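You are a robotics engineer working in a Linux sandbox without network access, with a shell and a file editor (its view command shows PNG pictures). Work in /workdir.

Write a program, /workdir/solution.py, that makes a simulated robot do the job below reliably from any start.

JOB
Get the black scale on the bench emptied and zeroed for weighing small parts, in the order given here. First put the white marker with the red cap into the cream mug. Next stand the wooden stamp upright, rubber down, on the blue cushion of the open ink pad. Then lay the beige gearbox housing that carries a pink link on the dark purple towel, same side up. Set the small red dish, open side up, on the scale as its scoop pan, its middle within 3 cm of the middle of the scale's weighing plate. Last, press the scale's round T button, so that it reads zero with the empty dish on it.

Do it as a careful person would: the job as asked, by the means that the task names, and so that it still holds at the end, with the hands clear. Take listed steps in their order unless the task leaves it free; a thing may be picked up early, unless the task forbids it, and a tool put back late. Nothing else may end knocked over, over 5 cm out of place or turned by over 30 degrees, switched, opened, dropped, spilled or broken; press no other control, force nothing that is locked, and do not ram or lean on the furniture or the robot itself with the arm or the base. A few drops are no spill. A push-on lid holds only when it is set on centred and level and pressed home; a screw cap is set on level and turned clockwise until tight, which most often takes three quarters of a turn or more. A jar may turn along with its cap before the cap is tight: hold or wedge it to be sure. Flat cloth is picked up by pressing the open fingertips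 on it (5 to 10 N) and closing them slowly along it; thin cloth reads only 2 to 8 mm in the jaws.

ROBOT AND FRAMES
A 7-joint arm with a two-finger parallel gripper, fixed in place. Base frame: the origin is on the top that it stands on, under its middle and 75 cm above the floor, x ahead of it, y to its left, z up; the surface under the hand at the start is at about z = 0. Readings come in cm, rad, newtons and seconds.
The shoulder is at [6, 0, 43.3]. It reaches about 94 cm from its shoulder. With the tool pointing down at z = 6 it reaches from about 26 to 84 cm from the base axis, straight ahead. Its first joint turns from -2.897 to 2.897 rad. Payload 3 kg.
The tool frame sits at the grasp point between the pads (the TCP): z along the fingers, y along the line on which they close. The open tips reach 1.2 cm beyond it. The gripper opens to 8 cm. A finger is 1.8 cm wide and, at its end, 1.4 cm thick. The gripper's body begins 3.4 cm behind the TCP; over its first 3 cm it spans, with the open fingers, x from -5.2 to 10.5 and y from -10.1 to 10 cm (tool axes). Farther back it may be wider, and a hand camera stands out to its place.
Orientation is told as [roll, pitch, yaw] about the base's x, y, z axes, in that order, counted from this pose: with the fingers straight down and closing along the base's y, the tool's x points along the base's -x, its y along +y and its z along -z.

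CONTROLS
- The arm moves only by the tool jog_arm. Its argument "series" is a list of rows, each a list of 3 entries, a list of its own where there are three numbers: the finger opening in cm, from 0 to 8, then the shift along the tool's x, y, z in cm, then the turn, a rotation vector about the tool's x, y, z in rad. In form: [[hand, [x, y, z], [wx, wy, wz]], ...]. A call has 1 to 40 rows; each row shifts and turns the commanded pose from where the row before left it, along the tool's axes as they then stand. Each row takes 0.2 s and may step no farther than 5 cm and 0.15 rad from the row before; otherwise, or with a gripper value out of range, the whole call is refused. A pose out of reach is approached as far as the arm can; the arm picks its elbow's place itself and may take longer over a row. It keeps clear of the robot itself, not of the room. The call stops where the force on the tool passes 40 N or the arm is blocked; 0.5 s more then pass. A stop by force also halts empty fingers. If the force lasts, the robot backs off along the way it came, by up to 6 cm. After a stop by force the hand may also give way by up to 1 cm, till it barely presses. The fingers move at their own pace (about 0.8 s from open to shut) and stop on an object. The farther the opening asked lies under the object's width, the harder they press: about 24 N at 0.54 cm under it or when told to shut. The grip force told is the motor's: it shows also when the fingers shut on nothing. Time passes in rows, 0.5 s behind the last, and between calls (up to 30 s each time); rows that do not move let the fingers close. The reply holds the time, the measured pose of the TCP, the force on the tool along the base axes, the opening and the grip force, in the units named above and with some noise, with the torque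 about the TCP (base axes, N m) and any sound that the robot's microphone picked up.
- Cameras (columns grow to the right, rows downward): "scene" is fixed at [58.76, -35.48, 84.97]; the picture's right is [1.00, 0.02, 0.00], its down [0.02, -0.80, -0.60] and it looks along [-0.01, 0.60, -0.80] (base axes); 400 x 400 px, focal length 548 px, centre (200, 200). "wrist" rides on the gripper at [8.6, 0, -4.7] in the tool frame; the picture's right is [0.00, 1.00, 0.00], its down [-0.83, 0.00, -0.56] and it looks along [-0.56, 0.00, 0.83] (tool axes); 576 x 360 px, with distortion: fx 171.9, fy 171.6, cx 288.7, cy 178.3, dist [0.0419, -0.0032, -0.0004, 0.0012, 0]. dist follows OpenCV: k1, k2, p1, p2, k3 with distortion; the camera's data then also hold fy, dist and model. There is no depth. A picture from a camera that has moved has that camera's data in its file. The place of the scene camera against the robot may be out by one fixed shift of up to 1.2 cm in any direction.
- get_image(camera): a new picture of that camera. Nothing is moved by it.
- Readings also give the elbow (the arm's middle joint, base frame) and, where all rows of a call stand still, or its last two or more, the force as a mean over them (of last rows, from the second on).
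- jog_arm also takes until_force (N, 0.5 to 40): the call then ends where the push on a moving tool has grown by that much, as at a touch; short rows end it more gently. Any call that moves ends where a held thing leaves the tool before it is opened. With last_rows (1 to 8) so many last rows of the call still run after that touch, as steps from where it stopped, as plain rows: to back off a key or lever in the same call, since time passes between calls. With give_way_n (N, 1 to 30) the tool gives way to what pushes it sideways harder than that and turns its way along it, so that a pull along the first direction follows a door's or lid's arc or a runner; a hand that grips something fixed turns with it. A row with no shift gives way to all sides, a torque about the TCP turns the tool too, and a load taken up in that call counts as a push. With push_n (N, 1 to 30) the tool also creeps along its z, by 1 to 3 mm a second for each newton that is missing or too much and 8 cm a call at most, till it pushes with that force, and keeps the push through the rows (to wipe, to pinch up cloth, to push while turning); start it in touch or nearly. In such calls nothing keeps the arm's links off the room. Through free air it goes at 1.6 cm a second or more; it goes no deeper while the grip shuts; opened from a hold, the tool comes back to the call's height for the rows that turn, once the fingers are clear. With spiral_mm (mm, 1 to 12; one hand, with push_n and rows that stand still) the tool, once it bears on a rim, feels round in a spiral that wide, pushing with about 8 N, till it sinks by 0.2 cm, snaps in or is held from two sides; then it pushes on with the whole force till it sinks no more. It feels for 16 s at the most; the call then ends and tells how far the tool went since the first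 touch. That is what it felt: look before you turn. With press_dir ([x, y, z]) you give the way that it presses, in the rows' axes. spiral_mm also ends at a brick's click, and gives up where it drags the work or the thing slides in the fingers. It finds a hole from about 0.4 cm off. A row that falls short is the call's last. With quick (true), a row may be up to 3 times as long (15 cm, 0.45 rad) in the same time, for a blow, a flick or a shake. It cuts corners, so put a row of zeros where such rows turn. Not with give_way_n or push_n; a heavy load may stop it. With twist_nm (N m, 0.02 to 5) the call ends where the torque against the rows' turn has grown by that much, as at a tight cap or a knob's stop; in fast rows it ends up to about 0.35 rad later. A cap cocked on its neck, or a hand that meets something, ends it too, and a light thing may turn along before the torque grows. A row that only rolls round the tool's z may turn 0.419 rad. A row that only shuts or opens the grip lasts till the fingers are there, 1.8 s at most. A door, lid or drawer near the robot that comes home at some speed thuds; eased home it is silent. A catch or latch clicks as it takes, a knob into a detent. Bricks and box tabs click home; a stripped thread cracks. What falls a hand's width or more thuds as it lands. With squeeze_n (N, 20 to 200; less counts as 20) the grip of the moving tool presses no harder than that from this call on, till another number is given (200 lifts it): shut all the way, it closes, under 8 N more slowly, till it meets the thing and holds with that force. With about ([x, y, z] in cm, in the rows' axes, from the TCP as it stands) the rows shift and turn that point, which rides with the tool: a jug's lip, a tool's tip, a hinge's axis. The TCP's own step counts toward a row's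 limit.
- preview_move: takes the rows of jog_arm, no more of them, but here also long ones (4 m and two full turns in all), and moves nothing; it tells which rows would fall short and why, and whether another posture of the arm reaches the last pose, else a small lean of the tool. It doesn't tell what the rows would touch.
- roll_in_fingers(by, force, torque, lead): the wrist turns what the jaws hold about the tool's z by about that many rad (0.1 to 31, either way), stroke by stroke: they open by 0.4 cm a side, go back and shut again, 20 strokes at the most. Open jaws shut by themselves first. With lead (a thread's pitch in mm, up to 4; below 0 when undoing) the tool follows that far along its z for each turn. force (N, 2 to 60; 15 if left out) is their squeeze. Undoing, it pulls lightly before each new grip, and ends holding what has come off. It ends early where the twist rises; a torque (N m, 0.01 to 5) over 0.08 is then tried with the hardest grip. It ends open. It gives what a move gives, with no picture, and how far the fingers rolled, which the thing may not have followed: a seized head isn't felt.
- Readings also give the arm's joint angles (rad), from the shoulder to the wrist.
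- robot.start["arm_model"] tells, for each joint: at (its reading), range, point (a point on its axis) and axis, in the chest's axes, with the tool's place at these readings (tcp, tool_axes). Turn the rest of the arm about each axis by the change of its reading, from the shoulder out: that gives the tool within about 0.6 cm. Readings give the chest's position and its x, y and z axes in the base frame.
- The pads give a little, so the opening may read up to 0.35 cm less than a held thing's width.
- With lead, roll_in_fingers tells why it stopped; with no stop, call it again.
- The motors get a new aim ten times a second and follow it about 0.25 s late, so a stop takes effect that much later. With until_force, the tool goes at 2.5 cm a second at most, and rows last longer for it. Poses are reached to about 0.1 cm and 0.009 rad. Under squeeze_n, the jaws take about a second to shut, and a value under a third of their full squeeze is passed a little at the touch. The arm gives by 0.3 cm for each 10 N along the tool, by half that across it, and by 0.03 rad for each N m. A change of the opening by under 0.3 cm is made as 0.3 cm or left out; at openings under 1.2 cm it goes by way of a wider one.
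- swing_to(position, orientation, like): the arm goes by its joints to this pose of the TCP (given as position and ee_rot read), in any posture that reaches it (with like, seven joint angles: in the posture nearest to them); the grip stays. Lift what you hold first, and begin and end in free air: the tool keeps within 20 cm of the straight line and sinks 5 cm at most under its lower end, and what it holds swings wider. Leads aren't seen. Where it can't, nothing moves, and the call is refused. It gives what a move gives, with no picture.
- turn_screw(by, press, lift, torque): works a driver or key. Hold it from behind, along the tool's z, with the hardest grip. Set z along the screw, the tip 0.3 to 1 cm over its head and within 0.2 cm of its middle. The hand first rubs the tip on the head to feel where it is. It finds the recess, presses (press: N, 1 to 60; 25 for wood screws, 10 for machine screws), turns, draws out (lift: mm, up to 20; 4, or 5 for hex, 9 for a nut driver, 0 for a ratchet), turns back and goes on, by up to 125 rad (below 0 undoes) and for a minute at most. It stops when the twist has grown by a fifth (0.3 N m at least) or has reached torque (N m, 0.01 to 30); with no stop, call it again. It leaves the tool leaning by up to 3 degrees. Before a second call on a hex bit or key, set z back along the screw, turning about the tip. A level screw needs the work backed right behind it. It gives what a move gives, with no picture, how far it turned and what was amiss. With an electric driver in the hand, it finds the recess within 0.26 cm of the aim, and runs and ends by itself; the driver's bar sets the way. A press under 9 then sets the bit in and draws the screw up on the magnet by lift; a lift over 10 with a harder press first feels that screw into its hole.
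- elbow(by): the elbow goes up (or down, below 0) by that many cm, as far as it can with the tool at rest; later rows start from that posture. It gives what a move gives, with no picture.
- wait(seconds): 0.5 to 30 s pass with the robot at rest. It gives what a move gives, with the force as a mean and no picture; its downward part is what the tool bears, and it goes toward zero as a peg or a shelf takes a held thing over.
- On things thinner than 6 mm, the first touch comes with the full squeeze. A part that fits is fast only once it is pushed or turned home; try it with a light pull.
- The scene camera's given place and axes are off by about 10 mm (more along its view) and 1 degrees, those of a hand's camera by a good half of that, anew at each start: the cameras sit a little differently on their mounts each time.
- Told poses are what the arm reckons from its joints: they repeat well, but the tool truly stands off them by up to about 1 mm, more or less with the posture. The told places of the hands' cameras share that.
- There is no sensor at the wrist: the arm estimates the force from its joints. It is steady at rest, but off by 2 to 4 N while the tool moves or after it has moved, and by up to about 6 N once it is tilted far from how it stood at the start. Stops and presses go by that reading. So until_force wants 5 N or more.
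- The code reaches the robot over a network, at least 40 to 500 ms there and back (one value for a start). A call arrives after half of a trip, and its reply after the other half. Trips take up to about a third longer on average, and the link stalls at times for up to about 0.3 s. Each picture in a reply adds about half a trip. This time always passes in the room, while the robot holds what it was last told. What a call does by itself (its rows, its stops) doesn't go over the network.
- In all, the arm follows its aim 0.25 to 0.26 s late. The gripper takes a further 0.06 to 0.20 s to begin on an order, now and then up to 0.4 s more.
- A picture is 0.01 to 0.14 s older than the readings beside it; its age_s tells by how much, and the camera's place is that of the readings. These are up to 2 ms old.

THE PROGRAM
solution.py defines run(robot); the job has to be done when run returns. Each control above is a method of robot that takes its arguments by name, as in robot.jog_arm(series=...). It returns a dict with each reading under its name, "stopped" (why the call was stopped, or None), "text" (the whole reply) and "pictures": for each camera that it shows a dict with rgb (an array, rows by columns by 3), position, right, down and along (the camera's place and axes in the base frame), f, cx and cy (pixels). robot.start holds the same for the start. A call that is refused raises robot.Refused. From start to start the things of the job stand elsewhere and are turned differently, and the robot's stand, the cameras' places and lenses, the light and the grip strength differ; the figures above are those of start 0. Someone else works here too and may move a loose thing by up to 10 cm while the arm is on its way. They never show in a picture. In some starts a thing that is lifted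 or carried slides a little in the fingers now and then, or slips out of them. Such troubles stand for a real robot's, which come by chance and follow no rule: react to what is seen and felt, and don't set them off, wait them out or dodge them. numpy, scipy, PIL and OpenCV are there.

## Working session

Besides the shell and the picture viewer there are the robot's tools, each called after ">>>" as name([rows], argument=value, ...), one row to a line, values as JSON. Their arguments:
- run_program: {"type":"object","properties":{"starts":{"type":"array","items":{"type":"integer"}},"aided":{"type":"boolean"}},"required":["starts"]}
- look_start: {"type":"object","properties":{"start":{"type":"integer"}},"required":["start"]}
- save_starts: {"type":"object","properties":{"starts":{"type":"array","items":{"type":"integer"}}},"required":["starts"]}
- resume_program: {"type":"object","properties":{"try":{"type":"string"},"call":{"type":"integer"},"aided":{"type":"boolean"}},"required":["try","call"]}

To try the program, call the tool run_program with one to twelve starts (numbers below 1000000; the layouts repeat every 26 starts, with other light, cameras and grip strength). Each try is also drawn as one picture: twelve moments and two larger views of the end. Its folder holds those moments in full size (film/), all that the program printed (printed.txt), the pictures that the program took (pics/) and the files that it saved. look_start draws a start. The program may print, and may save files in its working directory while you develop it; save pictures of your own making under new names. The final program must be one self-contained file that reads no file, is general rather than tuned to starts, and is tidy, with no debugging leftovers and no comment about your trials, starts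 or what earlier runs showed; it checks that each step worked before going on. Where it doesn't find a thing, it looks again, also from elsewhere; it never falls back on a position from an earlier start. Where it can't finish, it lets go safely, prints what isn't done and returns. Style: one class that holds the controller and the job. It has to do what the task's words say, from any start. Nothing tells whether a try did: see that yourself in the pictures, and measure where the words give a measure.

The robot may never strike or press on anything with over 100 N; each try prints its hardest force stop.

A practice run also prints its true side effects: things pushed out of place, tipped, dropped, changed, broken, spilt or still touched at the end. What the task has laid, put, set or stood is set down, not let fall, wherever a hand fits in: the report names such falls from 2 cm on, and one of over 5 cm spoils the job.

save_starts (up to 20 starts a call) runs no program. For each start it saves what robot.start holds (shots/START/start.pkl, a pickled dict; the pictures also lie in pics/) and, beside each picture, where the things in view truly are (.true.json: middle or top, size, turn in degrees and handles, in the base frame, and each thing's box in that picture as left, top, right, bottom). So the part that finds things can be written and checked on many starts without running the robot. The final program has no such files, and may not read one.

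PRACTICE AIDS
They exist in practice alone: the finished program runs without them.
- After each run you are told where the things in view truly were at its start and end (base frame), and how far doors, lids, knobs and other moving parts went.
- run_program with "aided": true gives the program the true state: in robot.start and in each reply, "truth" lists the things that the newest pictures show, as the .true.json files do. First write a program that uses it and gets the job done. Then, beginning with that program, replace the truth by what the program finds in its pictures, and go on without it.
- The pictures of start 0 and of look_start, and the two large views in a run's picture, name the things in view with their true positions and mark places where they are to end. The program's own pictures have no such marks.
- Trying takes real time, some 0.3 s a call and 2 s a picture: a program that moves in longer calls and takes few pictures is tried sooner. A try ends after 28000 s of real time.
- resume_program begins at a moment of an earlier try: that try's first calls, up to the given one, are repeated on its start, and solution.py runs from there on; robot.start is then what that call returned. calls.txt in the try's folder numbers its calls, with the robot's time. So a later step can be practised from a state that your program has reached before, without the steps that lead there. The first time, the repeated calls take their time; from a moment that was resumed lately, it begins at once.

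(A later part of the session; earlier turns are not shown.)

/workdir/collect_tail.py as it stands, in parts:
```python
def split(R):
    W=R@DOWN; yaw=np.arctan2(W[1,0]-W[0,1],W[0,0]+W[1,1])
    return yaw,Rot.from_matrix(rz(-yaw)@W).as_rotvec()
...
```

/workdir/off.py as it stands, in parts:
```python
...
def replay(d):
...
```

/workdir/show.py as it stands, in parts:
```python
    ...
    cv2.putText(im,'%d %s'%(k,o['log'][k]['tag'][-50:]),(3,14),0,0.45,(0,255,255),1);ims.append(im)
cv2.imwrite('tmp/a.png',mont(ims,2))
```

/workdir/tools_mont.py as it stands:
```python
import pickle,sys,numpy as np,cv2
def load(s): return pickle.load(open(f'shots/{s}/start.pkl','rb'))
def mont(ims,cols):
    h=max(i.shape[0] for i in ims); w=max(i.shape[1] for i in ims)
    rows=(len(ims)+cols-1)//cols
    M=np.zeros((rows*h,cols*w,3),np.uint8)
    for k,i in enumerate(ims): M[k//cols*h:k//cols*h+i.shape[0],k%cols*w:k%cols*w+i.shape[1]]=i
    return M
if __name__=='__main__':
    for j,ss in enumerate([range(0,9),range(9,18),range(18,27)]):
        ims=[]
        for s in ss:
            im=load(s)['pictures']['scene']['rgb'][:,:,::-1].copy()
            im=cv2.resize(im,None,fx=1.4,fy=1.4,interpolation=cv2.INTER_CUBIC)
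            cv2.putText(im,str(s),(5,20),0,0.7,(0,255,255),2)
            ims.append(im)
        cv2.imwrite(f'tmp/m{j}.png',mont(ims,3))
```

>>> run_program(starts=[104,105,106,107,108,109,110,111,112,113,114,115])

```text
start 104: the program ran to its end; ended at 319 s after 162 calls; force stops 0; side effects: none; picture: runs/013_start104/film.png
truly, at the start (base frame, cm): marker pen middle [77.0, 16.2, 2.7], turned 180.0 degrees; mug middle [53.1, 0.7, 4.8], turned -102.0 degrees; rubber stamp middle [80.7, 23.7, 5.7], turned 62.0 degrees; ink pad top [78.0, 6.7, 1.4], turned -156.0 degrees; housing with a loose link middle [72.8, 25.4, 2.9], turned 180.0 degrees; microfibre towel middle [30.1, 49.8, 0.9], its own corners [[31.9, 53.3, 0.3], [18.1, 62.7, 0.1], [17.9, 37.5, 0.4], [41.1, 37.3, 0.8]], 73% lying open; reject dish middle [57.0, 27.8, 1.3], turned -8.0 degrees; parts scale pan top [77.0, 22.7, 1.8], turned 180.0 degrees; parts scale tare button middle [71.5, 33.1, 1.9], slid to -0.0 (shut 0.0, open 0.2); toy motor middle [51.9, 37.4, 2.2], turned -178.0 degrees; toy motor middle [54.4, 37.5, 2.2], turned -179.0 degrees; toy motor middle [56.9, 37.6, 2.2], turned -178.0 degrees; crank link middle [71.4, 23.7, 3.5], turned 180.0 degrees; toy motor middle [59.4, 37.6, 2.2], turned -179.0 degrees; toy motor middle [51.8, 41.7, 2.2], turned -178.0 degrees; toy motor middle [49.3, 41.7, 2.2], turned -180.0 degrees
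truly, at the end (base frame, cm): marker pen middle [51.8, 2.7, 7.3], turned 174.0 degrees; mug middle [53.1, 0.7, 4.8], turned -102.0 degrees; rubber stamp middle [77.8, 6.9, 5.3], turned 25.0 degrees; ink pad top [78.0, 6.7, 1.4], turned -156.0 degrees; housing with a loose link middle [25.6, 48.4, 1.6], turned -179.0 degrees; microfibre towel middle [30.1, 49.8, 0.9], its own corners [[31.9, 53.2, 0.3], [18.1, 62.7, 0.1], [17.9, 37.5, 0.4], [41.1, 37.3, 0.8]], 73% lying open; reject dish middle [77.0, 22.6, 3.1], turned 0.0 degrees; parts scale pan top [77.0, 22.7, 1.8], turned 180.0 degrees; parts scale tare button middle [71.5, 33.1, 1.9], slid to -0.0 (shut 0.0, open 0.2); contact arm middle [80.0, 45.5, 7.6], turned to 100.0 degrees (shut -4.0, open 100.0); parts scale middle [77.0, 24.5, 0.9], turned 180.0 degrees; count key middle [69.4, 41.8, 1.8], slid to -0.0 (shut 0.0, open 0.2); piece counter middle [68.5, 40.0, 0.9], turned 180.0 degrees; zero key middle [67.0, 41.8, 1.8], slid to -0.0 (shut 0.0, open 0.2); motor tester middle [77.0, 50.0, 3.1], turned 180.0 degrees; toy motor middle [59.4, 37.6, 2.2], turned -179.0 degrees
truly, parts that move: parts scale tare button slides from 0 (shut) to 2 (open) mm: -0 at the start, -0 to 1.6 on the way, -0 at the end; count key slides from 0 (shut) to 2 (open) mm: -0 at the start, -0 to -0 on the way, -0 at the end; zero key slides from 0 (shut) to 2 (open) mm: -0 at the start, -0 to -0 on the way, -0 at the end; contact arm turns from -4 (shut) to 100 (open) degrees: 100 at the start, 100 to 100 on the way, 100 at the end
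Starting anew, since the dish or a thing beside it was moved.
Done: the scale is emptied and reads zero with the dish on it.

start 105: the program ran to its end; ended at 377 s after 156 calls; force stops 0; side effects: none; picture: runs/013_start105/film.png
truly, at the start (base frame, cm): marker pen middle [57.0, 16.2, 2.7], turned -180.0 degrees; mug middle [62.4, 2.3, 4.8], turned -62.0 degrees; rubber stamp middle [60.5, 23.3, 5.7], turned -16.0 degrees; ink pad top [78.5, 8.5, 1.4], turned -4.0 degrees; housing with a loose link middle [52.7, 25.4, 2.9], turned 180.0 degrees; microfibre towel middle [10.1, 49.8, 0.9], its own corners [[11.9, 53.3, 0.3], [-1.9, 62.7, 0.1], [-2.2, 37.5, 0.4], [21.0, 37.3, 0.8]], 73% lying open; reject dish middle [29.4, 14.5, 1.3], turned -51.0 degrees; parts scale pan top [57.0, 22.7, 1.8], turned 180.0 degrees
truly, at the end (base frame, cm): marker pen middle [60.2, 4.3, 7.1], turned 172.0 degrees; mug middle [62.4, 2.3, 4.8], turned -62.0 degrees; rubber stamp middle [78.5, 8.5, 5.3], turned -4.0 degrees; housing with a loose link middle [7.2, 47.3, 1.7], turned -165.0 degrees; microfibre towel middle [10.1, 49.8, 0.9], its own corners [[11.9, 53.2, 0.3], [-1.9, 62.7, 0.0], [-2.2, 37.5, 0.4], [21.0, 37.3, 0.9]], 73% lying open; reject dish middle [57.1, 22.6, 3.1], turned 0.0 degrees; parts scale pan top [57.0, 22.7, 1.8], turned 180.0 degrees; parts scale tare button middle [51.5, 33.1, 1.9], slid to -0.0 (shut 0.0, open 0.2); contact arm middle [60.0, 45.6, 7.6], turned to 100.0 degrees (shut -4.0, open 100.0); parts scale middle [57.0, 24.5, 0.9], turned 180.0 degrees; count key middle [49.4, 41.8, 1.8], slid to -0.0 (shut 0.0, open 0.2); piece counter middle [48.5, 40.0, 0.9], turned 180.0 degrees; zero key middle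 [47.0, 41.8, 1.8], slid to -0.0 (shut 0.0, open 0.2); motor tester middle [57.0, 50.0, 3.1], turned 180.0 degrees; toy motor middle [39.4, 37.7, 2.2], turned -179.0 degrees; test key middle [53.8, 52.8, 3.6], slid to -0.0 (shut 0.0, open 0.2)
truly, parts that move: contact arm turns from -4 (shut) to 100 (open) degrees: 100 at the start, 100 to 100 on the way, 100 at the end; count key slides from 0 (shut) to 2 (open) mm: -0 at the start, -0 to -0 on the way, -0 at the end; zero key slides from 0 (shut) to 2 (open) mm: -0 at the start, -0 to -0 on the way, -0 at the end; parts scale tare button slides from 0 (shut) to 2 (open) mm: -0 at the start, -0 to 1.5 on the way, -0 at the end; test key slides from 0 (shut) to 2 (open) mm: -0 at the start, -0 to -0 on the way, -0 at the end
Done: the scale is emptied and reads zero with the dish on it.

start 106: the program ran to its end; ended at 314 s after 136 calls; force stops 0; side effects: none; picture: runs/013_start106/film.png
truly, at the start (base frame, cm): marker pen middle [74.1, 22.7, 2.7], turned -88.0 degrees; mug middle [49.9, 5.4, 4.8], turned 93.0 degrees; rubber stamp middle [69.5, 25.6, 5.7], turned 86.0 degrees; ink pad top [92.5, 3.2, 1.4], turned 100.0 degrees; housing with a loose link middle [61.7, 26.8, 3.0], turned -179.0 degrees; microfibre towel middle [20.1, 49.8, 0.9], its own corners [[21.9, 53.3, 0.3], [8.1, 62.7, 0.1], [7.9, 37.5, 0.4], [31.1, 37.3, 0.8]], 73% lying open; reject dish middle [25.0, 18.5, 1.3], turned 85.0 degrees; parts scale pan top [67.0, 22.7, 1.8], turned 180.0 degrees; parts scale tare button middle [61.5, 33.1, 1.9], slid to -0.0 (shut 0.0, open 0.2)
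truly, at the end (base frame, cm): marker pen middle [50.7, 4.9, 7.2], turned 66.0 degrees; mug middle [49.9, 5.4, 4.8], turned 93.0 degrees; rubber stamp middle [92.5, 3.2, 5.3], turned 100.0 degrees; ink pad top [92.5, 3.2, 1.4], turned 100.0 degrees; housing with a loose link middle [16.5, 47.5, 1.6], turned 180.0 degrees; microfibre towel middle [20.1, 49.8, 0.9], its own corners [[21.9, 53.3, 0.3], [8.1, 62.7, 0.1], [7.9, 37.5, 0.4], [31.1, 37.3, 0.8]], 73% lying open; reject dish middle [67.2, 22.6, 3.1], turned 90.0 degrees; parts scale pan top [67.0, 22.7, 1.8], turned 180.0 degrees; parts scale tare button middle [61.5, 33.1, 1.9], slid to -0.0 (shut 0.0, open 0.2); contact arm middle [70.0, 45.5, 7.6], turned to 100.0 degrees (shut -4.0, open 100.0); parts scale middle [67.0, 24.5, 0.9], turned 180.0 degrees; count key middle [59.4, 41.8, 1.8], slid to -0.0 (shut 0.0, open 0.2); piece counter middle [58.5, 40.0, 0.9], turned 180.0 degrees; zero key middle [57.0, 41.8, 1.8], slid to -0.0 (shut 0.0, open 0.2); motor tester middle [67.0, 50.0, 3.1], turned 180.0 degrees; toy motor middle [49.4, 37.6, 2.2], turned -179.0 degrees
truly, parts that move: parts scale tare button slides from 0 (shut) to 2 (open) mm: -0 at the start, -0 to 1.6 on the way, -0 at the end; contact arm turns from -4 (shut) to 100 (open) degrees: 100 at the start, 100 to 100 on the way, 100 at the end; count key slides from 0 (shut) to 2 (open) mm: -0 at the start, -0 to -0 on the way, -0 at the end; zero key slides from 0 (shut) to 2 (open) mm: -0 at the start, -0 to -0 on the way, -0 at the end
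Done: the scale is emptied and reads zero with the dish on it.

start 107: the program ran to its end; ended at 322 s after 161 calls; force stops 0; side effects: none; picture: runs/013_start107/film.png
truly, at the start (base frame, cm): marker pen middle [67.0, 16.2, 2.7], turned 180.0 degrees; mug middle [31.9, -3.9, 4.8], turned 162.0 degrees; rubber stamp middle [72.3, 21.2, 5.7], turned 5.0 degrees; ink pad top [91.3, -3.4, 1.4], turned -136.0 degrees; housing with a loose link middle [61.7, 29.0, 3.1], turned 8.0 degrees; microfibre towel middle [20.1, 49.8, 0.9], its own corners [[21.9, 53.3, 0.3], [8.1, 62.7, 0.1], [7.9, 37.5, 0.4], [31.1, 37.3, 0.8]], 73% lying open; reject dish middle [34.9, 21.2, 1.3], turned 9.0 degrees; parts scale pan top [67.0, 22.7, 1.8], turned 180.0 degrees; toy motor middle [36.7, 45.9, 2.2], turned -180.0 degrees; toy motor middle [39.3, 41.7, 2.2], turned -180.0 degrees; toy motor middle [39.2, 46.0, 2.2], turned -178.0 degrees; toy motor middle [41.8, 41.7, 2.2], turned -178.0 degrees; toy motor middle [41.9, 37.4, 2.2], turned -178.0 degrees; toy motor middle [41.7, 46.0, 2.2], turned -179.0 degrees; toy motor middle [41.6, 50.3, 2.2], turned -178.0 degrees; blister tray middle [43.0, 43.9, 2.1], turned -179.0 degrees
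truly, at the end (base frame, cm): marker pen middle [33.4, -2.8, 7.2], turned 96.0 degrees; mug middle [31.9, -3.9, 4.8], turned 162.0 degrees; rubber stamp middle [91.1, -3.7, 5.3], turned 46.0 degrees; ink pad top [91.3, -3.4, 1.4], turned -136.0 degrees; housing with a loose link middle [16.6, 48.5, 1.6], turned 0.0 degrees; microfibre towel middle [20.1, 49.8, 0.9], its own corners [[21.9, 53.3, 0.3], [8.1, 62.7, 0.1], [7.9, 37.5, 0.4], [31.1, 37.3, 0.8]], 73% lying open; reject dish middle [66.6, 22.7, 3.1], turned 0.0 degrees; parts scale pan top [67.0, 22.7, 1.8], turned 180.0 degrees; parts scale tare button middle [61.5, 33.1, 1.9], slid to -0.0 (shut 0.0, open 0.2); contact arm middle [70.0, 45.5, 7.6], turned to 100.0 degrees (shut -4.0, open 100.0); parts scale middle [67.0, 24.5, 0.9], turned 180.0 degrees; count key middle [59.4, 41.8, 1.8], slid to -0.0 (shut 0.0, open 0.2); piece counter middle [58.5, 40.0, 0.9], turned 180.0 degrees; zero key middle [57.0, 41.8, 1.8], slid to -0.0 (shut 0.0, open 0.2); motor tester middle [67.0, 50.0, 3.1], turned 180.0 degrees; toy motor middle [49.4, 37.6, 2.2], turned -179.0 degrees
truly, parts that move: contact arm turns from -4 (shut) to 100 (open) degrees: 100 at the start, 100 to 100 on the way, 100 at the end; count key slides from 0 (shut) to 2 (open) mm: -0 at the start, -0 to -0 on the way, -0 at the end; zero key slides from 0 (shut) to 2 (open) mm: -0 at the start, -0 to -0 on the way, -0 at the end; parts scale tare button slides from 0 (shut) to 2 (open) mm: -0 at the start, -0 to 1.5 on the way, -0 at the end
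Done: the scale is emptied and reads zero with the dish on it.

start 108: the program ran to its end; ended at 289 s after 148 calls; force stops 0; side effects: none; picture: runs/013_start108/film.png
truly, at the start (base frame, cm): marker pen middle [68.9, 16.0, 2.7], turned 12.0 degrees; mug middle [33.3, 3.1, 4.8], turned 35.0 degrees; rubber stamp middle [71.2, 22.8, 5.7], turned -88.0 degrees; ink pad top [89.4, 4.0, 1.4], turned -47.0 degrees; housing with a loose link middle [63.2, 29.0, 3.1], turned 17.0 degrees; microfibre towel middle [20.1, 49.8, 0.9], its own corners [[21.9, 53.3, 0.3], [8.1, 62.7, 0.1], [7.9, 37.5, 0.4], [31.1, 37.3, 0.8]], 73% lying open; reject dish middle [37.3, 17.6, 1.3], turned 66.0 degrees; parts scale pan top [67.0, 22.7, 1.8], turned 180.0 degrees
truly, at the end (base frame, cm): marker pen middle [30.8, 3.3, 7.2], turned -58.0 degrees; mug middle [33.3, 3.1, 4.8], turned 35.0 degrees; rubber stamp middle [89.3, 4.0, 5.3], turned -45.0 degrees; ink pad top [89.4, 4.0, 1.4], turned -47.0 degrees; housing with a loose link middle [16.5, 48.6, 1.6], turned 0.0 degrees; microfibre towel middle [20.1, 49.8, 0.9], its own corners [[21.9, 53.3, 0.3], [8.1, 62.7, 0.1], [7.9, 37.5, 0.4], [31.1, 37.3, 0.8]], 73% lying open; reject dish middle [67.4, 22.6, 3.1], turned -1.0 degrees; parts scale pan top [67.0, 22.7, 1.8], turned 180.0 degrees; parts scale tare button middle [61.5, 33.1, 1.9], slid to -0.0 (shut 0.0, open 0.2); contact arm middle [70.0, 45.5, 7.6], turned to 100.0 degrees (shut -4.0, open 100.0); parts scale middle [67.0, 24.5, 0.9], turned 180.0 degrees; count key middle [59.4, 41.8, 1.8], slid to -0.0 (shut 0.0, open 0.2); piece counter middle [58.5, 40.0, 0.9], turned 180.0 degrees; zero key middle [57.0, 41.8,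 1.8], slid to -0.0 (shut 0.0, open 0.2); motor tester middle [67.0, 50.0, 3.1], turned 180.0 degrees; toy motor middle [49.4, 37.6, 2.2], turned -179.0 degrees
truly, parts that move: contact arm turns from -4 (shut) to 100 (open) degrees: 100 at the start, 100 to 100 on the way, 100 at the end; count key slides from 0 (shut) to 2 (open) mm: -0 at the start, -0 to -0 on the way, -0 at the end; zero key slides from 0 (shut) to 2 (open) mm: -0 at the start, -0 to -0 on the way, -0 at the end; parts scale tare button slides from 0 (shut) to 2 (open) mm: -0 at the start, -0 to 1.4 on the way, -0 at the end
Done: the scale is emptied and reads zero with the dish on it.

start 109: the program ran to its end; ended at 345 s after 163 calls; force stops 0; side effects: none; picture: runs/013_start109/film.png
truly, at the start (base frame, cm): marker pen middle [57.0, 16.2, 2.7], turned 180.0 degrees; mug middle [39.0, 5.8, 4.8], turned -67.0 degrees; rubber stamp middle [61.2, 22.3, 5.7], turned 73.0 degrees; ink pad top [85.6, 9.1, 1.4], turned 167.0 degrees; housing with a loose link middle [52.4, 25.9, 2.9], turned 14.0 degrees; microfibre towel middle [10.1, 49.8, 0.9], its own corners [[11.9, 53.3, 0.3], [-1.9, 62.7, 0.1], [-2.1, 37.5, 0.4], [21.1, 37.3, 0.8]], 73% lying open; reject dish middle [32.6, 25.1, 1.3], turned -179.0 degrees; parts scale pan top [57.0, 22.7, 1.8], turned 180.0 degrees; parts scale tare button middle [51.5, 33.1, 1.9], slid to -0.0 (shut 0.0, open 0.2); crank link middle [53.3, 27.8, 3.5], turned 17.0 degrees; parts scale middle [57.0, 24.5, 0.9], turned 180.0 degrees; toy motor middle [39.4, 37.6, 2.2], turned -179.0 degrees; contact arm middle [60.0, 45.5, 7.6], turned to 100.0 degrees (shut -4.0, open 100.0); piece counter middle [48.5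, 40.0, 0.9], turned 180.0 degrees; toy motor middle [36.9, 37.6, 2.2], turned -178.0 degrees; count key middle [49.4, 41.8, 1.8], slid to -0.0 (shut 0.0, open 0.2)
truly, at the end (base frame, cm): mug middle [39.0, 5.8, 4.8], turned -67.0 degrees; rubber stamp middle [85.5, 9.0, 5.3], turned -15.0 degrees; ink pad top [85.6, 9.1, 1.4], turned 167.0 degrees; housing with a loose link middle [6.4, 48.4, 1.6], turned 1.0 degrees; microfibre towel middle [10.1, 49.8, 0.9], its own corners [[11.9, 53.3, 0.3], [-1.9, 62.7, 0.1], [-2.1, 37.5, 0.5], [21.1, 37.3, 0.8]], 73% lying open; reject dish middle [56.8, 22.7, 3.1], turned -180.0 degrees; parts scale pan top [57.0, 22.7, 1.8], turned 180.0 degrees; parts scale tare button middle [51.5, 33.1, 1.9], slid to -0.0 (shut 0.0, open 0.2); contact arm middle [60.0, 45.5, 7.6], turned to 100.0 degrees (shut -4.0, open 100.0); parts scale middle [57.0, 24.5, 0.9], turned 180.0 degrees; count key middle [49.4, 41.8, 1.8], slid to -0.0 (shut 0.0, open 0.2); piece counter middle [48.5, 40.0, 0.9], turned 180.0 degrees; zero key middle [47.0, 41.8, 1.8], slid to -0.0 (shut 0.0, open 0.2); motor tester middle [57.0, 50.0, 3.1], turned 180.0 degrees; toy motor middle [39.4, 37.6, 2.2], turned -179.0 degrees; test key middle [53.8, 52.8, 3.6], slid to -0.0 (shut 0.0, open 0.2)
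truly, parts that move: parts scale tare button slides from 0 (shut) to 2 (open) mm: -0 at the start, -0 to 1.4 on the way, -0 at the end; contact arm turns from -4 (shut) to 100 (open) degrees: 100 at the start, 100 to 100 on the way, 100 at the end; count key slides from 0 (shut) to 2 (open) mm: -0 at the start, -0 to -0 on the way, -0 at the end; test key slides from 0 (shut) to 2 (open) mm: -0 at the start, -0 to -0 on the way, -0 at the end; zero key slides from 0 (shut) to 2 (open) mm: -0 at the start, -0 to -0 on the way, -0 at the end
Done: the scale is emptied and reads zero with the dish on it.

start 110: the program ran to its end; ended at 270 s after 137 calls; force stops 0; side effects: none; picture: runs/013_start110/film.png
truly, at the start (base frame, cm): marker pen middle [70.1, 15.0, 2.7], turned -8.0 degrees; mug middle [55.1, -5.8, 4.8], turned 11.0 degrees; rubber stamp middle [77.0, 22.3, 5.7], turned -113.0 degrees; ink pad top [88.6, 3.6, 1.4], turned -37.0 degrees; housing with a loose link middle [67.8, 25.4, 2.9], turned 180.0 degrees; microfibre towel middle [25.1, 49.8, 0.9], its own corners [[26.9, 53.3, 0.3], [13.1, 62.7, 0.1], [12.9, 37.5, 0.4], [36.1, 37.3, 0.8]], 73% lying open; reject dish middle [35.3, 21.7, 1.3], turned -107.0 degrees; parts scale pan top [72.0, 22.7, 1.8], turned 180.0 degrees; parts scale tare button middle [66.5, 33.1, 1.9], slid to -0.0 (shut 0.0, open 0.2); motor cover middle [10.0, 33.2, 0.6], turned -105.0 degrees; bare housing middle [10.4, 21.1, 1.1], turned 171.0 degrees; toy motor middle [44.3, 41.7, 2.2], turned -180.0 degrees; toy motor middle [41.7, 45.9, 2.2], turned -180.0 degrees; toy motor middle [46.9, 37.4, 2.2], turned -178.0 degrees; toy motor middle [46.8, 41.7, 2.2], turned -178.0 degrees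; toy motor middle [44.2, 46.0, 2.2], turned -178.0 degrees
truly, at the end (base frame, cm): marker pen middle [52.0, -5.4, 7.1], turned -35.0 degrees; mug middle [55.1, -5.8, 4.8], turned 11.0 degrees; housing with a loose link middle [22.3, 47.4, 1.7], turned -165.0 degrees; microfibre towel middle [25.2, 49.8, 0.9], its own corners [[27.0, 53.2, 0.3], [13.2, 62.7, 0.1], [12.8, 37.5, 0.5], [36.1, 37.3, 0.9]], 73% lying open; reject dish middle [72.0, 22.5, 3.1], turned -89.0 degrees; parts scale pan top [72.0, 22.7, 1.8], turned 180.0 degrees; parts scale tare button middle [66.5, 33.1, 1.9], slid to -0.0 (shut 0.0, open 0.2); contact arm middle [75.0, 45.5, 7.6], turned to 100.0 degrees (shut -4.0, open 100.0); parts scale middle [72.0, 24.5, 0.9], turned 180.0 degrees; count key middle [64.4, 41.8, 1.8], slid to -0.0 (shut 0.0, open 0.2); piece counter middle [63.5, 40.0, 0.9], turned 180.0 degrees; zero key middle [62.0, 41.8, 1.8], slid to -0.0 (shut 0.0, open 0.2); motor tester middle [72.0, 50.0, 3.1], turned 180.0 degrees; toy motor middle [54.4, 37.6, 2.2], turned -179.0 degrees; test key middle [68.8, 52.8, 3.6], slid to -0.0 (shut 0.0, open 0.2); toy motor middle [54.3, 41.9, 2.2], turned -179.0 degrees
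truly, parts that move: parts scale tare button slides from 0 (shut) to 2 (open) mm: -0 at the start, -0 to 1.5 on the way, -0 at the end; contact arm turns from -4 (shut) to 100 (open) degrees: 100 at the start, 100 to 100 on the way, 100 at the end; count key slides from 0 (shut) to 2 (open) mm: -0 at the start, -0 to -0 on the way, -0 at the end; zero key slides from 0 (shut) to 2 (open) mm: -0 at the start, -0 to -0 on the way, -0 at the end; test key slides from 0 (shut) to 2 (open) mm: -0 at the start, -0 to -0 on the way, -0 at the end
Done: the scale is emptied and reads zero with the dish on it.

start 111: the program ran to its end; ended at 263 s after 138 calls; force stops 0; side effects: none; picture: runs/013_start111/film.png
truly, at the start (base frame, cm): marker pen middle [67.0, 16.2, 2.7], turned 180.0 degrees; mug middle [67.6, -6.6, 4.8], turned -43.0 degrees; rubber stamp middle [72.5, 25.5, 5.7], turned 180.0 degrees; ink pad top [84.5, 10.3, 1.4], turned -75.0 degrees; housing with a loose link middle [63.6, 25.4, 2.9], turned -168.0 degrees; microfibre towel middle [20.1, 49.8, 0.9], its own corners [[21.9, 53.3, 0.3], [8.1, 62.7, 0.1], [7.9, 37.5, 0.4], [31.1, 37.3, 0.8]], 73% lying open; reject dish middle [35.9, 18.3, 1.3], turned -77.0 degrees; parts scale pan top [67.0, 22.7, 1.8], turned 180.0 degrees; parts scale tare button middle [61.5, 33.1, 1.9], slid to -0.0 (shut 0.0, open 0.2); toy motor middle [41.9, 37.4, 2.2], turned -178.0 degrees; toy motor middle [39.3, 41.7, 2.2], turned -180.0 degrees; toy motor middle [41.8, 41.7, 2.2], turned -178.0 degrees; toy motor middle [44.4, 37.5, 2.2], turned -179.0 degrees; toy motor middle [36.7, 45.9, 2.2], turned -180.0 degrees; toy motor middle [39.2, 46.0, 2.2], turned -178.0 degrees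; toy motor middle [44.3, 41.8, 2.2], turned -179.0 degrees
truly, at the end (base frame, cm): marker pen middle [64.8, -5.5, 7.2], turned -173.0 degrees; mug middle [67.6, -6.6, 4.8], turned -43.0 degrees; rubber stamp middle [84.5, 10.2, 5.3], turned 107.0 degrees; ink pad top [84.5, 10.3, 1.4], turned -75.0 degrees; housing with a loose link middle [16.4, 48.3, 1.6], turned -165.0 degrees; microfibre towel middle [20.2, 49.8, 0.9], its own corners [[22.0, 53.2, 0.3], [8.1, 62.7, 0.1], [7.9, 37.5, 0.5], [31.0, 37.3, 0.9]], 73% lying open; reject dish middle [66.9, 22.5, 3.1], turned -90.0 degrees; parts scale pan top [67.0, 22.7, 1.8], turned 180.0 degrees; parts scale tare button middle [61.5, 33.1, 1.9], slid to -0.0 (shut 0.0, open 0.2); contact arm middle [70.0, 45.5, 7.6], turned to 100.0 degrees (shut -4.0, open 100.0); parts scale middle [67.0, 24.5, 0.9], turned 180.0 degrees; count key middle [59.4, 41.8, 1.8], slid to -0.0 (shut 0.0, open 0.2); piece counter middle [58.5, 40.0, 0.9], turned 180.0 degrees; zero key middle [57.0, 41.8, 1.8], slid to -0.0 (shut 0.0, open 0.2); motor tester middle [67.0, 50.0, 3.1], turned 180.0 degrees; toy motor middle [49.4, 37.6, 2.2], turned -179.0 degrees
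truly, parts that move: parts scale tare button slides from 0 (shut) to 2 (open) mm: -0 at the start, -0 to 1.6 on the way, -0 at the end; contact arm turns from -4 (shut) to 100 (open) degrees: 100 at the start, 100 to 100 on the way, 100 at the end; count key slides from 0 (shut) to 2 (open) mm: -0 at the start, -0 to -0 on the way, -0 at the end; zero key slides from 0 (shut) to 2 (open) mm: -0 at the start, -0 to -0 on the way, -0 at the end
Done: the scale is emptied and reads zero with the dish on it.

start 112: the program ran to its end; ended at 301 s after 140 calls; force stops 0; side effects: none; picture: runs/013_start112/film.png
truly, at the start (base frame, cm): marker pen middle [67.0, 16.2, 2.7], turned 180.0 degrees; mug middle [61.2, -1.3, 4.8], turned -67.0 degrees; rubber stamp middle [69.0, 24.1, 5.7], turned -95.0 degrees; ink pad top [88.8, -10.1, 1.4], turned 10.0 degrees; housing with a loose link middle [62.8, 25.4, 2.9], turned 180.0 degrees; microfibre towel middle [20.1, 49.8, 0.9], its own corners [[21.9, 53.3, 0.3], [8.1, 62.7, 0.1], [7.9, 37.5, 0.4], [31.1, 37.3, 0.8]], 73% lying open; reject dish middle [23.9, 23.1, 1.3], turned 159.0 degrees; parts scale pan top [67.0, 22.7, 1.8], turned 180.0 degrees; toy motor middle [36.7, 45.9, 2.2], turned -180.0 degrees; toy motor middle [39.3, 41.7, 2.2], turned -180.0 degrees; toy motor middle [39.2, 46.0, 2.2], turned -178.0 degrees; toy motor middle [41.8, 41.7, 2.2], turned -178.0 degrees; toy motor middle [41.9, 37.4, 2.2], turned -178.0 degrees; toy motor middle [41.7, 46.0, 2.2], turned -179.0 degrees; blister tray middle [43.0, 43.9, 2.1], turned -179.0 degrees; toy motor middle [41.6, 50.3, 2.2], turned -178.0 degrees
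truly, at the end (base frame, cm): marker pen middle [59.1, 0.9, 7.2], turned 161.0 degrees; mug middle [61.2, -1.3, 4.8], turned -67.0 degrees; rubber stamp middle [88.9, -10.2, 5.3], turned -168.0 degrees; ink pad top [88.8, -10.1, 1.4], turned 10.0 degrees; housing with a loose link middle [15.4, 48.8, 1.6], turned -179.0 degrees; microfibre towel middle [20.1, 49.8, 0.9], its own corners [[21.9, 53.3, 0.3], [8.1, 62.7, 0.0], [7.9, 37.5, 0.5], [31.1, 37.3, 0.8]], 73% lying open; reject dish middle [66.9, 22.2, 3.1], turned 89.0 degrees; parts scale pan top [67.0, 22.7, 1.8], turned 180.0 degrees; parts scale tare button middle [61.5, 33.1, 1.9], slid to -0.0 (shut 0.0, open 0.2); contact arm middle [70.0, 45.5, 7.6], turned to 100.0 degrees (shut -4.0, open 100.0); parts scale middle [67.0, 24.5, 0.9], turned 180.0 degrees; count key middle [59.4, 41.8, 1.8], slid to -0.0 (shut 0.0, open 0.2); piece counter middle [58.5, 40.0, 0.9], turned 180.0 degrees; zero key middle [57.0, 41.8, 1.8], slid to -0.0 (shut 0.0, open 0.2); motor tester middle [67.0, 50.0, 3.1], turned 180.0 degrees; toy motor middle [49.4, 37.6, 2.2], turned -179.0 degrees
truly, parts that move: contact arm turns from -4 (shut) to 100 (open) degrees: 100 at the start, 100 to 100 on the way, 100 at the end; count key slides from 0 (shut) to 2 (open) mm: -0 at the start, -0 to -0 on the way, -0 at the end; parts scale tare button slides from 0 (shut) to 2 (open) mm: -0 at the start, -0 to 2 on the way, -0 at the end; zero key slides from 0 (shut) to 2 (open) mm: -0 at the start, -0 to -0 on the way, -0 at the end
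Done: the scale is emptied and reads zero with the dish on it.

start 113: the program ran to its end; ended at 284 s after 136 calls; force stops 0; side effects: none; picture: runs/013_start113/film.png
truly, at the start (base frame, cm): marker pen middle [67.0, 16.2, 2.7], turned -180.0 degrees; mug middle [36.3, -0.6, 4.8], turned -174.0 degrees; rubber stamp middle [70.7, 24.7, 5.7], turned -172.0 degrees; ink pad top [84.4, -0.8, 1.4], turned 140.0 degrees; housing with a loose link middle [62.7, 25.4, 2.9], turned 180.0 degrees; microfibre towel middle [20.1, 49.8, 0.9], its own corners [[21.9, 53.3, 0.3], [8.1, 62.7, 0.1], [7.8, 37.5, 0.4], [31.0, 37.3, 0.8]], 73% lying open; reject dish middle [48.3, 21.6, 1.3], turned -147.0 degrees; parts scale pan top [67.0, 22.7, 1.8], turned 180.0 degrees; parts scale tare button middle [61.5, 33.1, 1.9], slid to -0.0 (shut 0.0, open 0.2)
truly, at the end (base frame, cm): marker pen middle [36.7, 0.2, 7.2], turned 158.0 degrees; mug middle [36.3, -0.6, 4.8], turned -174.0 degrees; rubber stamp middle [84.6, -0.9, 5.3], turned 138.0 degrees; housing with a loose link middle [15.6, 48.5, 1.6], turned -180.0 degrees; microfibre towel middle [20.1, 49.8, 0.9], its own corners [[21.9, 53.3, 0.3], [8.1, 62.7, 0.0], [7.9, 37.5, 0.4], [31.0, 37.3, 0.8]], 73% lying open; reject dish middle [66.7, 22.7, 3.1], turned -180.0 degrees; parts scale pan top [67.0, 22.7, 1.8], turned 180.0 degrees; parts scale tare button middle [61.5, 33.1, 1.9], slid to -0.0 (shut 0.0, open 0.2); contact arm middle [70.0, 45.6, 7.6], turned to 100.0 degrees (shut -4.0, open 100.0); parts scale middle [67.0, 24.5, 0.9], turned 180.0 degrees; count key middle [59.4, 41.8, 1.8], slid to -0.0 (shut 0.0, open 0.2); piece counter middle [58.5, 40.0, 0.9],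 turned 180.0 degrees; zero key middle [57.0, 41.8, 1.8], slid to -0.0 (shut 0.0, open 0.2); motor tester middle [67.0, 50.0, 3.1], turned 180.0 degrees; toy motor middle [49.4, 37.7, 2.2], turned -179.0 degrees; test key middle [63.8, 52.8, 3.6], slid to -0.0 (shut 0.0, open 0.2)
truly, parts that move: parts scale tare button slides from 0 (shut) to 2 (open) mm: -0 at the start, -0 to 1.5 on the way, -0 at the end; contact arm turns from -4 (shut) to 100 (open) degrees: 100 at the start, 100 to 100 on the way, 100 at the end; count key slides from 0 (shut) to 2 (open) mm: -0 at the start, -0 to -0 on the way, -0 at the end; zero key slides from 0 (shut) to 2 (open) mm: -0 at the start, -0 to -0 on the way, -0 at the end; test key slides from 0 (shut) to 2 (open) mm: -0 at the start, -0 to -0 on the way, -0 at the end
Done: the scale is emptied and reads zero with the dish on it.

start 114: the program ran to its end; ended at 353 s after 150 calls; force stops 0; side effects: none; picture: runs/013_start114/film.png
truly, at the start (base frame, cm): marker pen middle [57.0, 16.2, 2.7], turned 180.0 degrees; mug middle [34.6, 3.4, 4.8], turned 58.0 degrees; rubber stamp middle [60.8, 27.2, 5.7], turned -87.0 degrees; ink pad top [73.0, 2.0, 1.4], turned -169.0 degrees; housing with a loose link middle [52.8, 25.4, 2.9], turned 180.0 degrees; microfibre towel middle [10.1, 49.8, 0.9], its own corners [[11.9, 53.3, 0.3], [-1.9, 62.7, 0.1], [-2.1, 37.5, 0.4], [21.1, 37.3, 0.8]], 73% lying open; reject dish middle [21.1, 26.6, 1.3], turned -179.0 degrees; parts scale pan top [57.0, 22.7, 1.8], turned 180.0 degrees; parts scale tare button middle [51.5, 33.1, 1.9], slid to -0.0 (shut 0.0, open 0.2); crank link middle [51.4, 23.7, 3.5], turned 180.0 degrees; parts scale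 middle [57.0, 24.5, 0.9], turned 180.0 degrees; ink pad middle [73.7, -1.5, 0.8], turned -169.0 degrees
truly, at the end (base frame, cm): mug middle [34.6, 3.4, 4.8], turned 58.0 degrees; rubber stamp middle [72.9, 1.9, 5.3], turned -169.0 degrees; ink pad top [73.0, 2.0, 1.4], turned -169.0 degrees; housing with a loose link middle [6.0, 48.5, 1.6], turned 180.0 degrees; microfibre towel middle [10.1, 49.8, 0.9], its own corners [[11.9, 53.3, 0.3], [-1.9, 62.7, 0.1], [-2.1, 37.5, 0.4], [21.1, 37.3, 0.8]], 73% lying open; reject dish middle [57.0, 22.5, 3.1], turned 180.0 degrees; parts scale pan top [57.0, 22.7, 1.8], turned 180.0 degrees; parts scale tare button middle [51.5, 33.1, 1.9], slid to -0.0 (shut 0.0, open 0.2); contact arm middle [60.0, 45.5, 7.6], turned to 100.0 degrees (shut -4.0, open 100.0); parts scale middle [57.0, 24.5, 0.9], turned 180.0 degrees; count key middle [49.4, 41.8, 1.8], slid to -0.0 (shut 0.0, open 0.2); piece counter middle [48.5, 40.0, 0.9], turned 180.0 degrees; zero key middle [47.0, 41.8, 1.8], slid to -0.0 (shut 0.0, open 0.2); motor tester middle [57.0, 50.0, 3.1], turned 180.0 degrees; toy motor middle [39.4, 37.6, 2.2], turned -179.0 degrees; test key middle [53.8, 52.8, 3.6], slid to -0.0 (shut 0.0, open 0.2)
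truly, parts that move: parts scale tare button slides from 0 (shut) to 2 (open) mm: -0 at the start, -0 to 1.5 on the way, -0 at the end; contact arm turns from -4 (shut) to 100 (open) degrees: 100 at the start, 100 to 100 on the way, 100 at the end; count key slides from 0 (shut) to 2 (open) mm: -0 at the start, -0 to -0 on the way, -0 at the end; zero key slides from 0 (shut) to 2 (open) mm: -0 at the start, -0 to -0 on the way, -0 at the end; test key slides from 0 (shut) to 2 (open) mm: -0 at the start, -0 to -0 on the way, -0 at the end
Done: the scale is emptied and reads zero with the dish on it.

start 115: the program ran to its end; ended at 312 s after 143 calls; force stops 0; side effects: none; picture: runs/013_start115/film.png
truly, at the start (base frame, cm): marker pen middle [71.9, 14.9, 2.7], turned 4.0 degrees; mug middle [43.4, 6.1, 4.8], turned 65.0 degrees; rubber stamp middle [75.3, 24.0, 5.7], turned -178.0 degrees; ink pad top [92.2, 9.9, 1.4], turned 26.0 degrees; housing with a loose link middle [67.4, 26.8, 3.0], turned -7.0 degrees; microfibre towel middle [25.1, 49.8, 0.9], its own corners [[26.9, 53.3, 0.3], [13.1, 62.7, 0.1], [12.9, 37.5, 0.4], [36.1, 37.3, 0.8]], 73% lying open; reject dish middle [49.1, 23.9, 1.3], turned 152.0 degrees; parts scale pan top [72.0, 22.7, 1.8], turned 180.0 degrees
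truly, at the end (base frame, cm): marker pen middle [41.2, 4.8, 7.2], turned -14.0 degrees; mug middle [43.4, 6.1, 4.8], turned 65.0 degrees; rubber stamp middle [92.2, 9.9, 5.3], turned -154.0 degrees; ink pad top [92.2, 9.9, 1.4], turned 26.0 degrees; housing with a loose link middle [22.9, 47.4, 1.7], turned 15.0 degrees; microfibre towel middle [25.1, 49.8, 0.9], its own corners [[27.0, 53.2, 0.3], [13.1, 62.7, 0.0], [12.8, 37.5, 0.4], [36.0, 37.3, 0.9]], 73% lying open; reject dish middle [72.1, 22.6, 3.1], turned 180.0 degrees; parts scale pan top [72.0, 22.7, 1.8], turned 180.0 degrees; parts scale tare button middle [66.5, 33.1, 1.9], slid to -0.0 (shut 0.0, open 0.2); contact arm middle [75.0, 45.5, 7.6], turned to 100.0 degrees (shut -4.0, open 100.0); count key middle [64.4, 41.8, 1.8], slid to -0.0 (shut 0.0, open 0.2); parts scale middle [72.0, 24.5, 0.9], turned 180.0 degrees; piece counter middle [63.5, 40.0, 0.9], turned 180.0 degrees; zero key middle [62.0, 41.8, 1.8], slid to -0.0 (shut 0.0, open 0.2); motor tester middle [72.0, 50.0, 3.1], turned 180.0 degrees; toy motor middle [54.4, 37.6, 2.2], turned -179.0 degrees
truly, parts that move: contact arm turns from -4 (shut) to 100 (open) degrees: 100 at the start, 100 to 100 on the way, 100 at the end; count key slides from 0 (shut) to 2 (open) mm: -0 at the start, -0 to -0 on the way, -0 at the end; zero key slides from 0 (shut) to 2 (open) mm: -0 at the start, -0 to -0 on the way, -0 at the end; parts scale tare button slides from 0 (shut) to 2 (open) mm: -0 at the start, -0 to 2 on the way, -0 at the end
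Done: the scale is emptied and reads zero with the dish on it.
```

```bash
cd /workdir; ls runs/013_start104 runs/013_start104/film | tr '\n' ' '; cat > ends.py <<'E'
"ends.py rundirs: montage of the two large end views"
import sys,cv2,numpy as np
from tools_mont import mont
ims=[]
for d in sys.argv[1:]:
    im=cv2.imread(d+'/film.png')[600:]
    im=np.hstack([im[:,120:520],im[:,760:1200]]);im=cv2.resize(im,None,fx=.62,fy=.62,interpolation=cv2.INTER_AREA)
    cv2.putText(im,d.split('start')[1],(3,14),0,0.55,(0,0,255),2);ims.append(im)
cv2.imwrite('tmp/a.png',mont(ims,3))
E
python3 ends.py runs/013_start*; cat > sumry.py <<'E'
import sys,re
for d in sys.argv[1:]:
    t=open(d+'/trace.txt').read()
    print(d[5:],'pics',len(re.findall(r'   pic ',t)),'recF',re.findall(r'<- recognise (\w+) False',t),'stF',re.findall(r'<- still_there (\w+) False',t),'slid',len(re.findall('check_load True',t)),'low',' '.join('%.2f'%float(x) for x in re.findall(r'<- lower (\S+)',t)),'cal',''.join(x[0] for x in re.findall(r'<- calibrate (\w+)',t)),'swing',len(re.findall(' swi ',t)),t.split('\n')[-2])
E
python3 sumry.py runs/013_start*; grep -A12 "^pick dish" runs/013_start104/trace.txt | grep -v "^   #" | head -12; grep "recognise dish\|still_there dish [TF]" runs/013_start104/trace.txt
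```

```text
runs/013_start104: calls.txt film film.png out.pkl pics printed.txt solution.py trace.txt  runs/013_start104/film: 00_0s.png 01_12s.png 02_38s.png 03_56s.png 04_75s.png 05_101s.png 06_120s.png 07_156s.png 08_182s.png 09_217s.png 10_275s.png 11_319s.png 013_start104 pics 53 recF [] stF ['dish'] slid 1 low -0.10 0.11 -0.03 0.58 -0.04 0.04 0.04 0.35 0.38 cal FT swing 3 cpu 37 rss 363
013_start105 pics 51 recF [] stF ['mug'] slid 0 low 0.05 0.05 0.03 0.33 -0.01 0.02 0.04 0.70 0.42 cal FT swing 2 cpu 36 rss 366
013_start106 pics 45 recF [] stF [] slid 0 low 0.06 0.06 -0.04 0.27 -0.09 0.12 -0.03 0.32 0.41 cal T swing 1 cpu 33 rss 360
013_start107 pics 53 recF [] stF [] slid 2 low 0.02 0.10 -0.06 0.27 -0.02 0.10 -0.05 0.38 0.32 cal T swing 3 cpu 36 rss 360
013_start108 pics 48 recF [] stF [] slid 0 low 0.01 -0.02 0.08 0.34 0.03 0.04 0.04 0.35 0.40 cal T swing 3 cpu 35 rss 359
013_start109 pics 52 recF [] stF ['mug'] slid 0 low 0.04 0.07 0.07 0.34 0.05 -0.07 0.04 0.33 0.33 cal FT swing 4 cpu 36 rss 368
013_start110 pics 45 recF [] stF [] slid 0 low -0.07 -0.03 0.01 0.33 -0.02 0.04 0.00 0.34 0.39 cal T swing 1 cpu 35 rss 360
013_start111 pics 45 recF [] stF [] slid 0 low 0.04 0.03 -0.02 0.27 0.02 0.05 0.01 0.29 0.35 cal T swing 1 cpu 36 rss 363
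013_start112 pics 45 recF [] stF [] slid 0 low 0.00 -0.02 0.04 0.33 0.07 0.04 0.02 0.35 0.32 cal T swing 2 cpu 32 rss 360
013_start113 pics 43 recF [] stF [] slid 1 low 0.06 -0.01 0.01 0.32 0.01 -0.03 0.03 0.34 0.36 cal T swing 1 cpu 36 rss 364
013_start114 pics 49 recF [] stF ['mug'] slid 0 low 0.08 0.25 -0.01 0.26 -0.01 -0.04 0.05 0.58 0.35 cal T swing 2 cpu 37 rss 361
013_start115 pics 45 recF [] stF [] slid 0 low 0.00 0.06 0.00 0.26 0.07 -0.01 -0.07 0.24 0.21 cal T swing 3 cpu 32 rss 361
pick dish
   pic 41 wrist #122
still_there dish
 <- still_there dish True [57.08, 27.72, 0.0]
others_moved dish
 <- others_moved False
   pic 42 wrist #124
still_there dish
 <- still_there dish False [57.08, 27.72, 0.0]
 <- pick RAISED the dish or a thing beside it was moved
locate dish
--
recognise dish 20
 <- recognise dish True [56.98, 27.76, 0.0]
 <- still_there dish True [57.08, 27.72, 0.0]
 <- still_there dish False [57.08, 27.72, 0.0]
recognise dish 6
 <- recognise dish True [50.31, 26.35, 0.0]
 <- still_there dish True [50.27, 26.33, 0.0]
 <- still_there dish True [50.06, 26.33, 0.0]
recognise dish 6
 <- recognise dish True [77.02, 22.52, 1.8]
```

View /workdir/tmp/a.png

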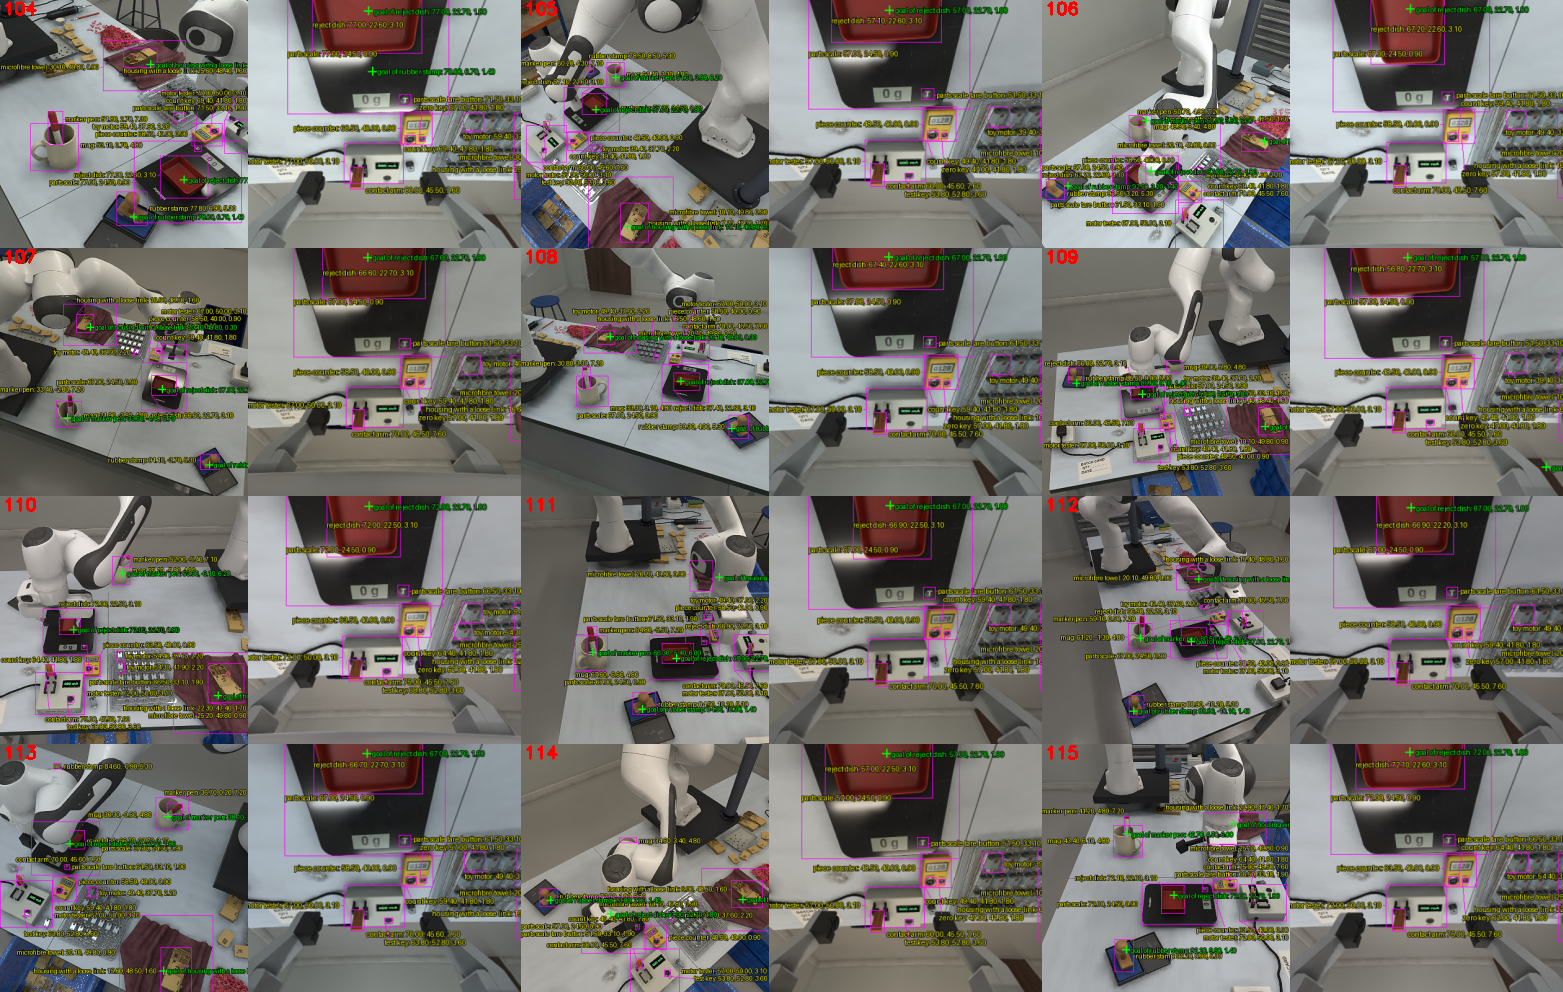

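```bash
cd /workdir && for s in 104 105 109; do echo == $s; sed -n '1,/calibrate True/p' runs/013_start$s/trace.txt | grep "jog\|calib\|swi" | awk '{ if ($1=="calibrate") next; if ($1=="<-") print $0; else printf "%s%s%s ", $5,$6,$7}' | cut -c1-400; done; python3 - <<'E'
import sys; sys.path.insert(0,'/workdir')
from off import *
ims=[]
for s in (104,105,109):
    o,J,view,truth=replay('runs/013_start%d'%s)
    for k in (1,2,4):
        ims.append(cv2.resize(view(k).rgb[:,:,::-1],None,fx=.8,fy=.8))
cv2.imwrite('tmp/a.png',mont(ims,3))
E
```

```text
== 104
[17.98,60.96,19.49] [40.77,71.64,23.88] [35.2,64.61,17.31] [48.58,64.37,26.21] [39.42,64.56,16.1] [39.88,73.53,22.58] [39.8,73.55,25.42] [39.85,73.56,25.43] [39.86,73.54,22.55]  <- calibrate False
[77.82,24.15,19.61] [72.34,27.48,23.9] [72.34,27.48,25.32] [72.34,27.49,25.34] [72.29,27.5,23.92] [65.54,21.55,17.28] [80.71,16.22,26.17] [69.95,21.94,16.23] [75.54,27.72,22.37]  <- calibrate True
== 105
[58.65,22.31,19.44] [90.98,9.58,21.45] [90.46,5.19,17.34] [93.29,-2.53,23.22] [93.53,5.35,15.83] [93.6,5.43,17.0] [92.64,7.98,21.5]  <- calibrate False
[52.72,26.44,23.87] [45.99,20.33,17.36] [63.28,16.36,26.01] [50.25,20.73,16.08] [55.54,27.34,22.5]  <- calibrate True
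== 109
[17.66,68.07,19.44] [35.32,76.42,23.31] [30.84,71.53,17.37] [42.69,69.42,26.06] [34.97,71.32,16.09] [34.16,78.53,22.41] [34.23,78.62,25.51] [34.21,78.63,25.54] [34.14,78.49,22.4]  <- calibrate False
[58.58,23.61,19.42] [52.26,26.57,23.94] [52.24,26.59,25.26] [52.28,26.61,25.29] [52.16,26.56,23.9] [45.5,20.59,17.33] [62.95,16.71,26.06] [51.2,21.57,16.75] [55.08,27.63,22.51]  <- calibrate True
```

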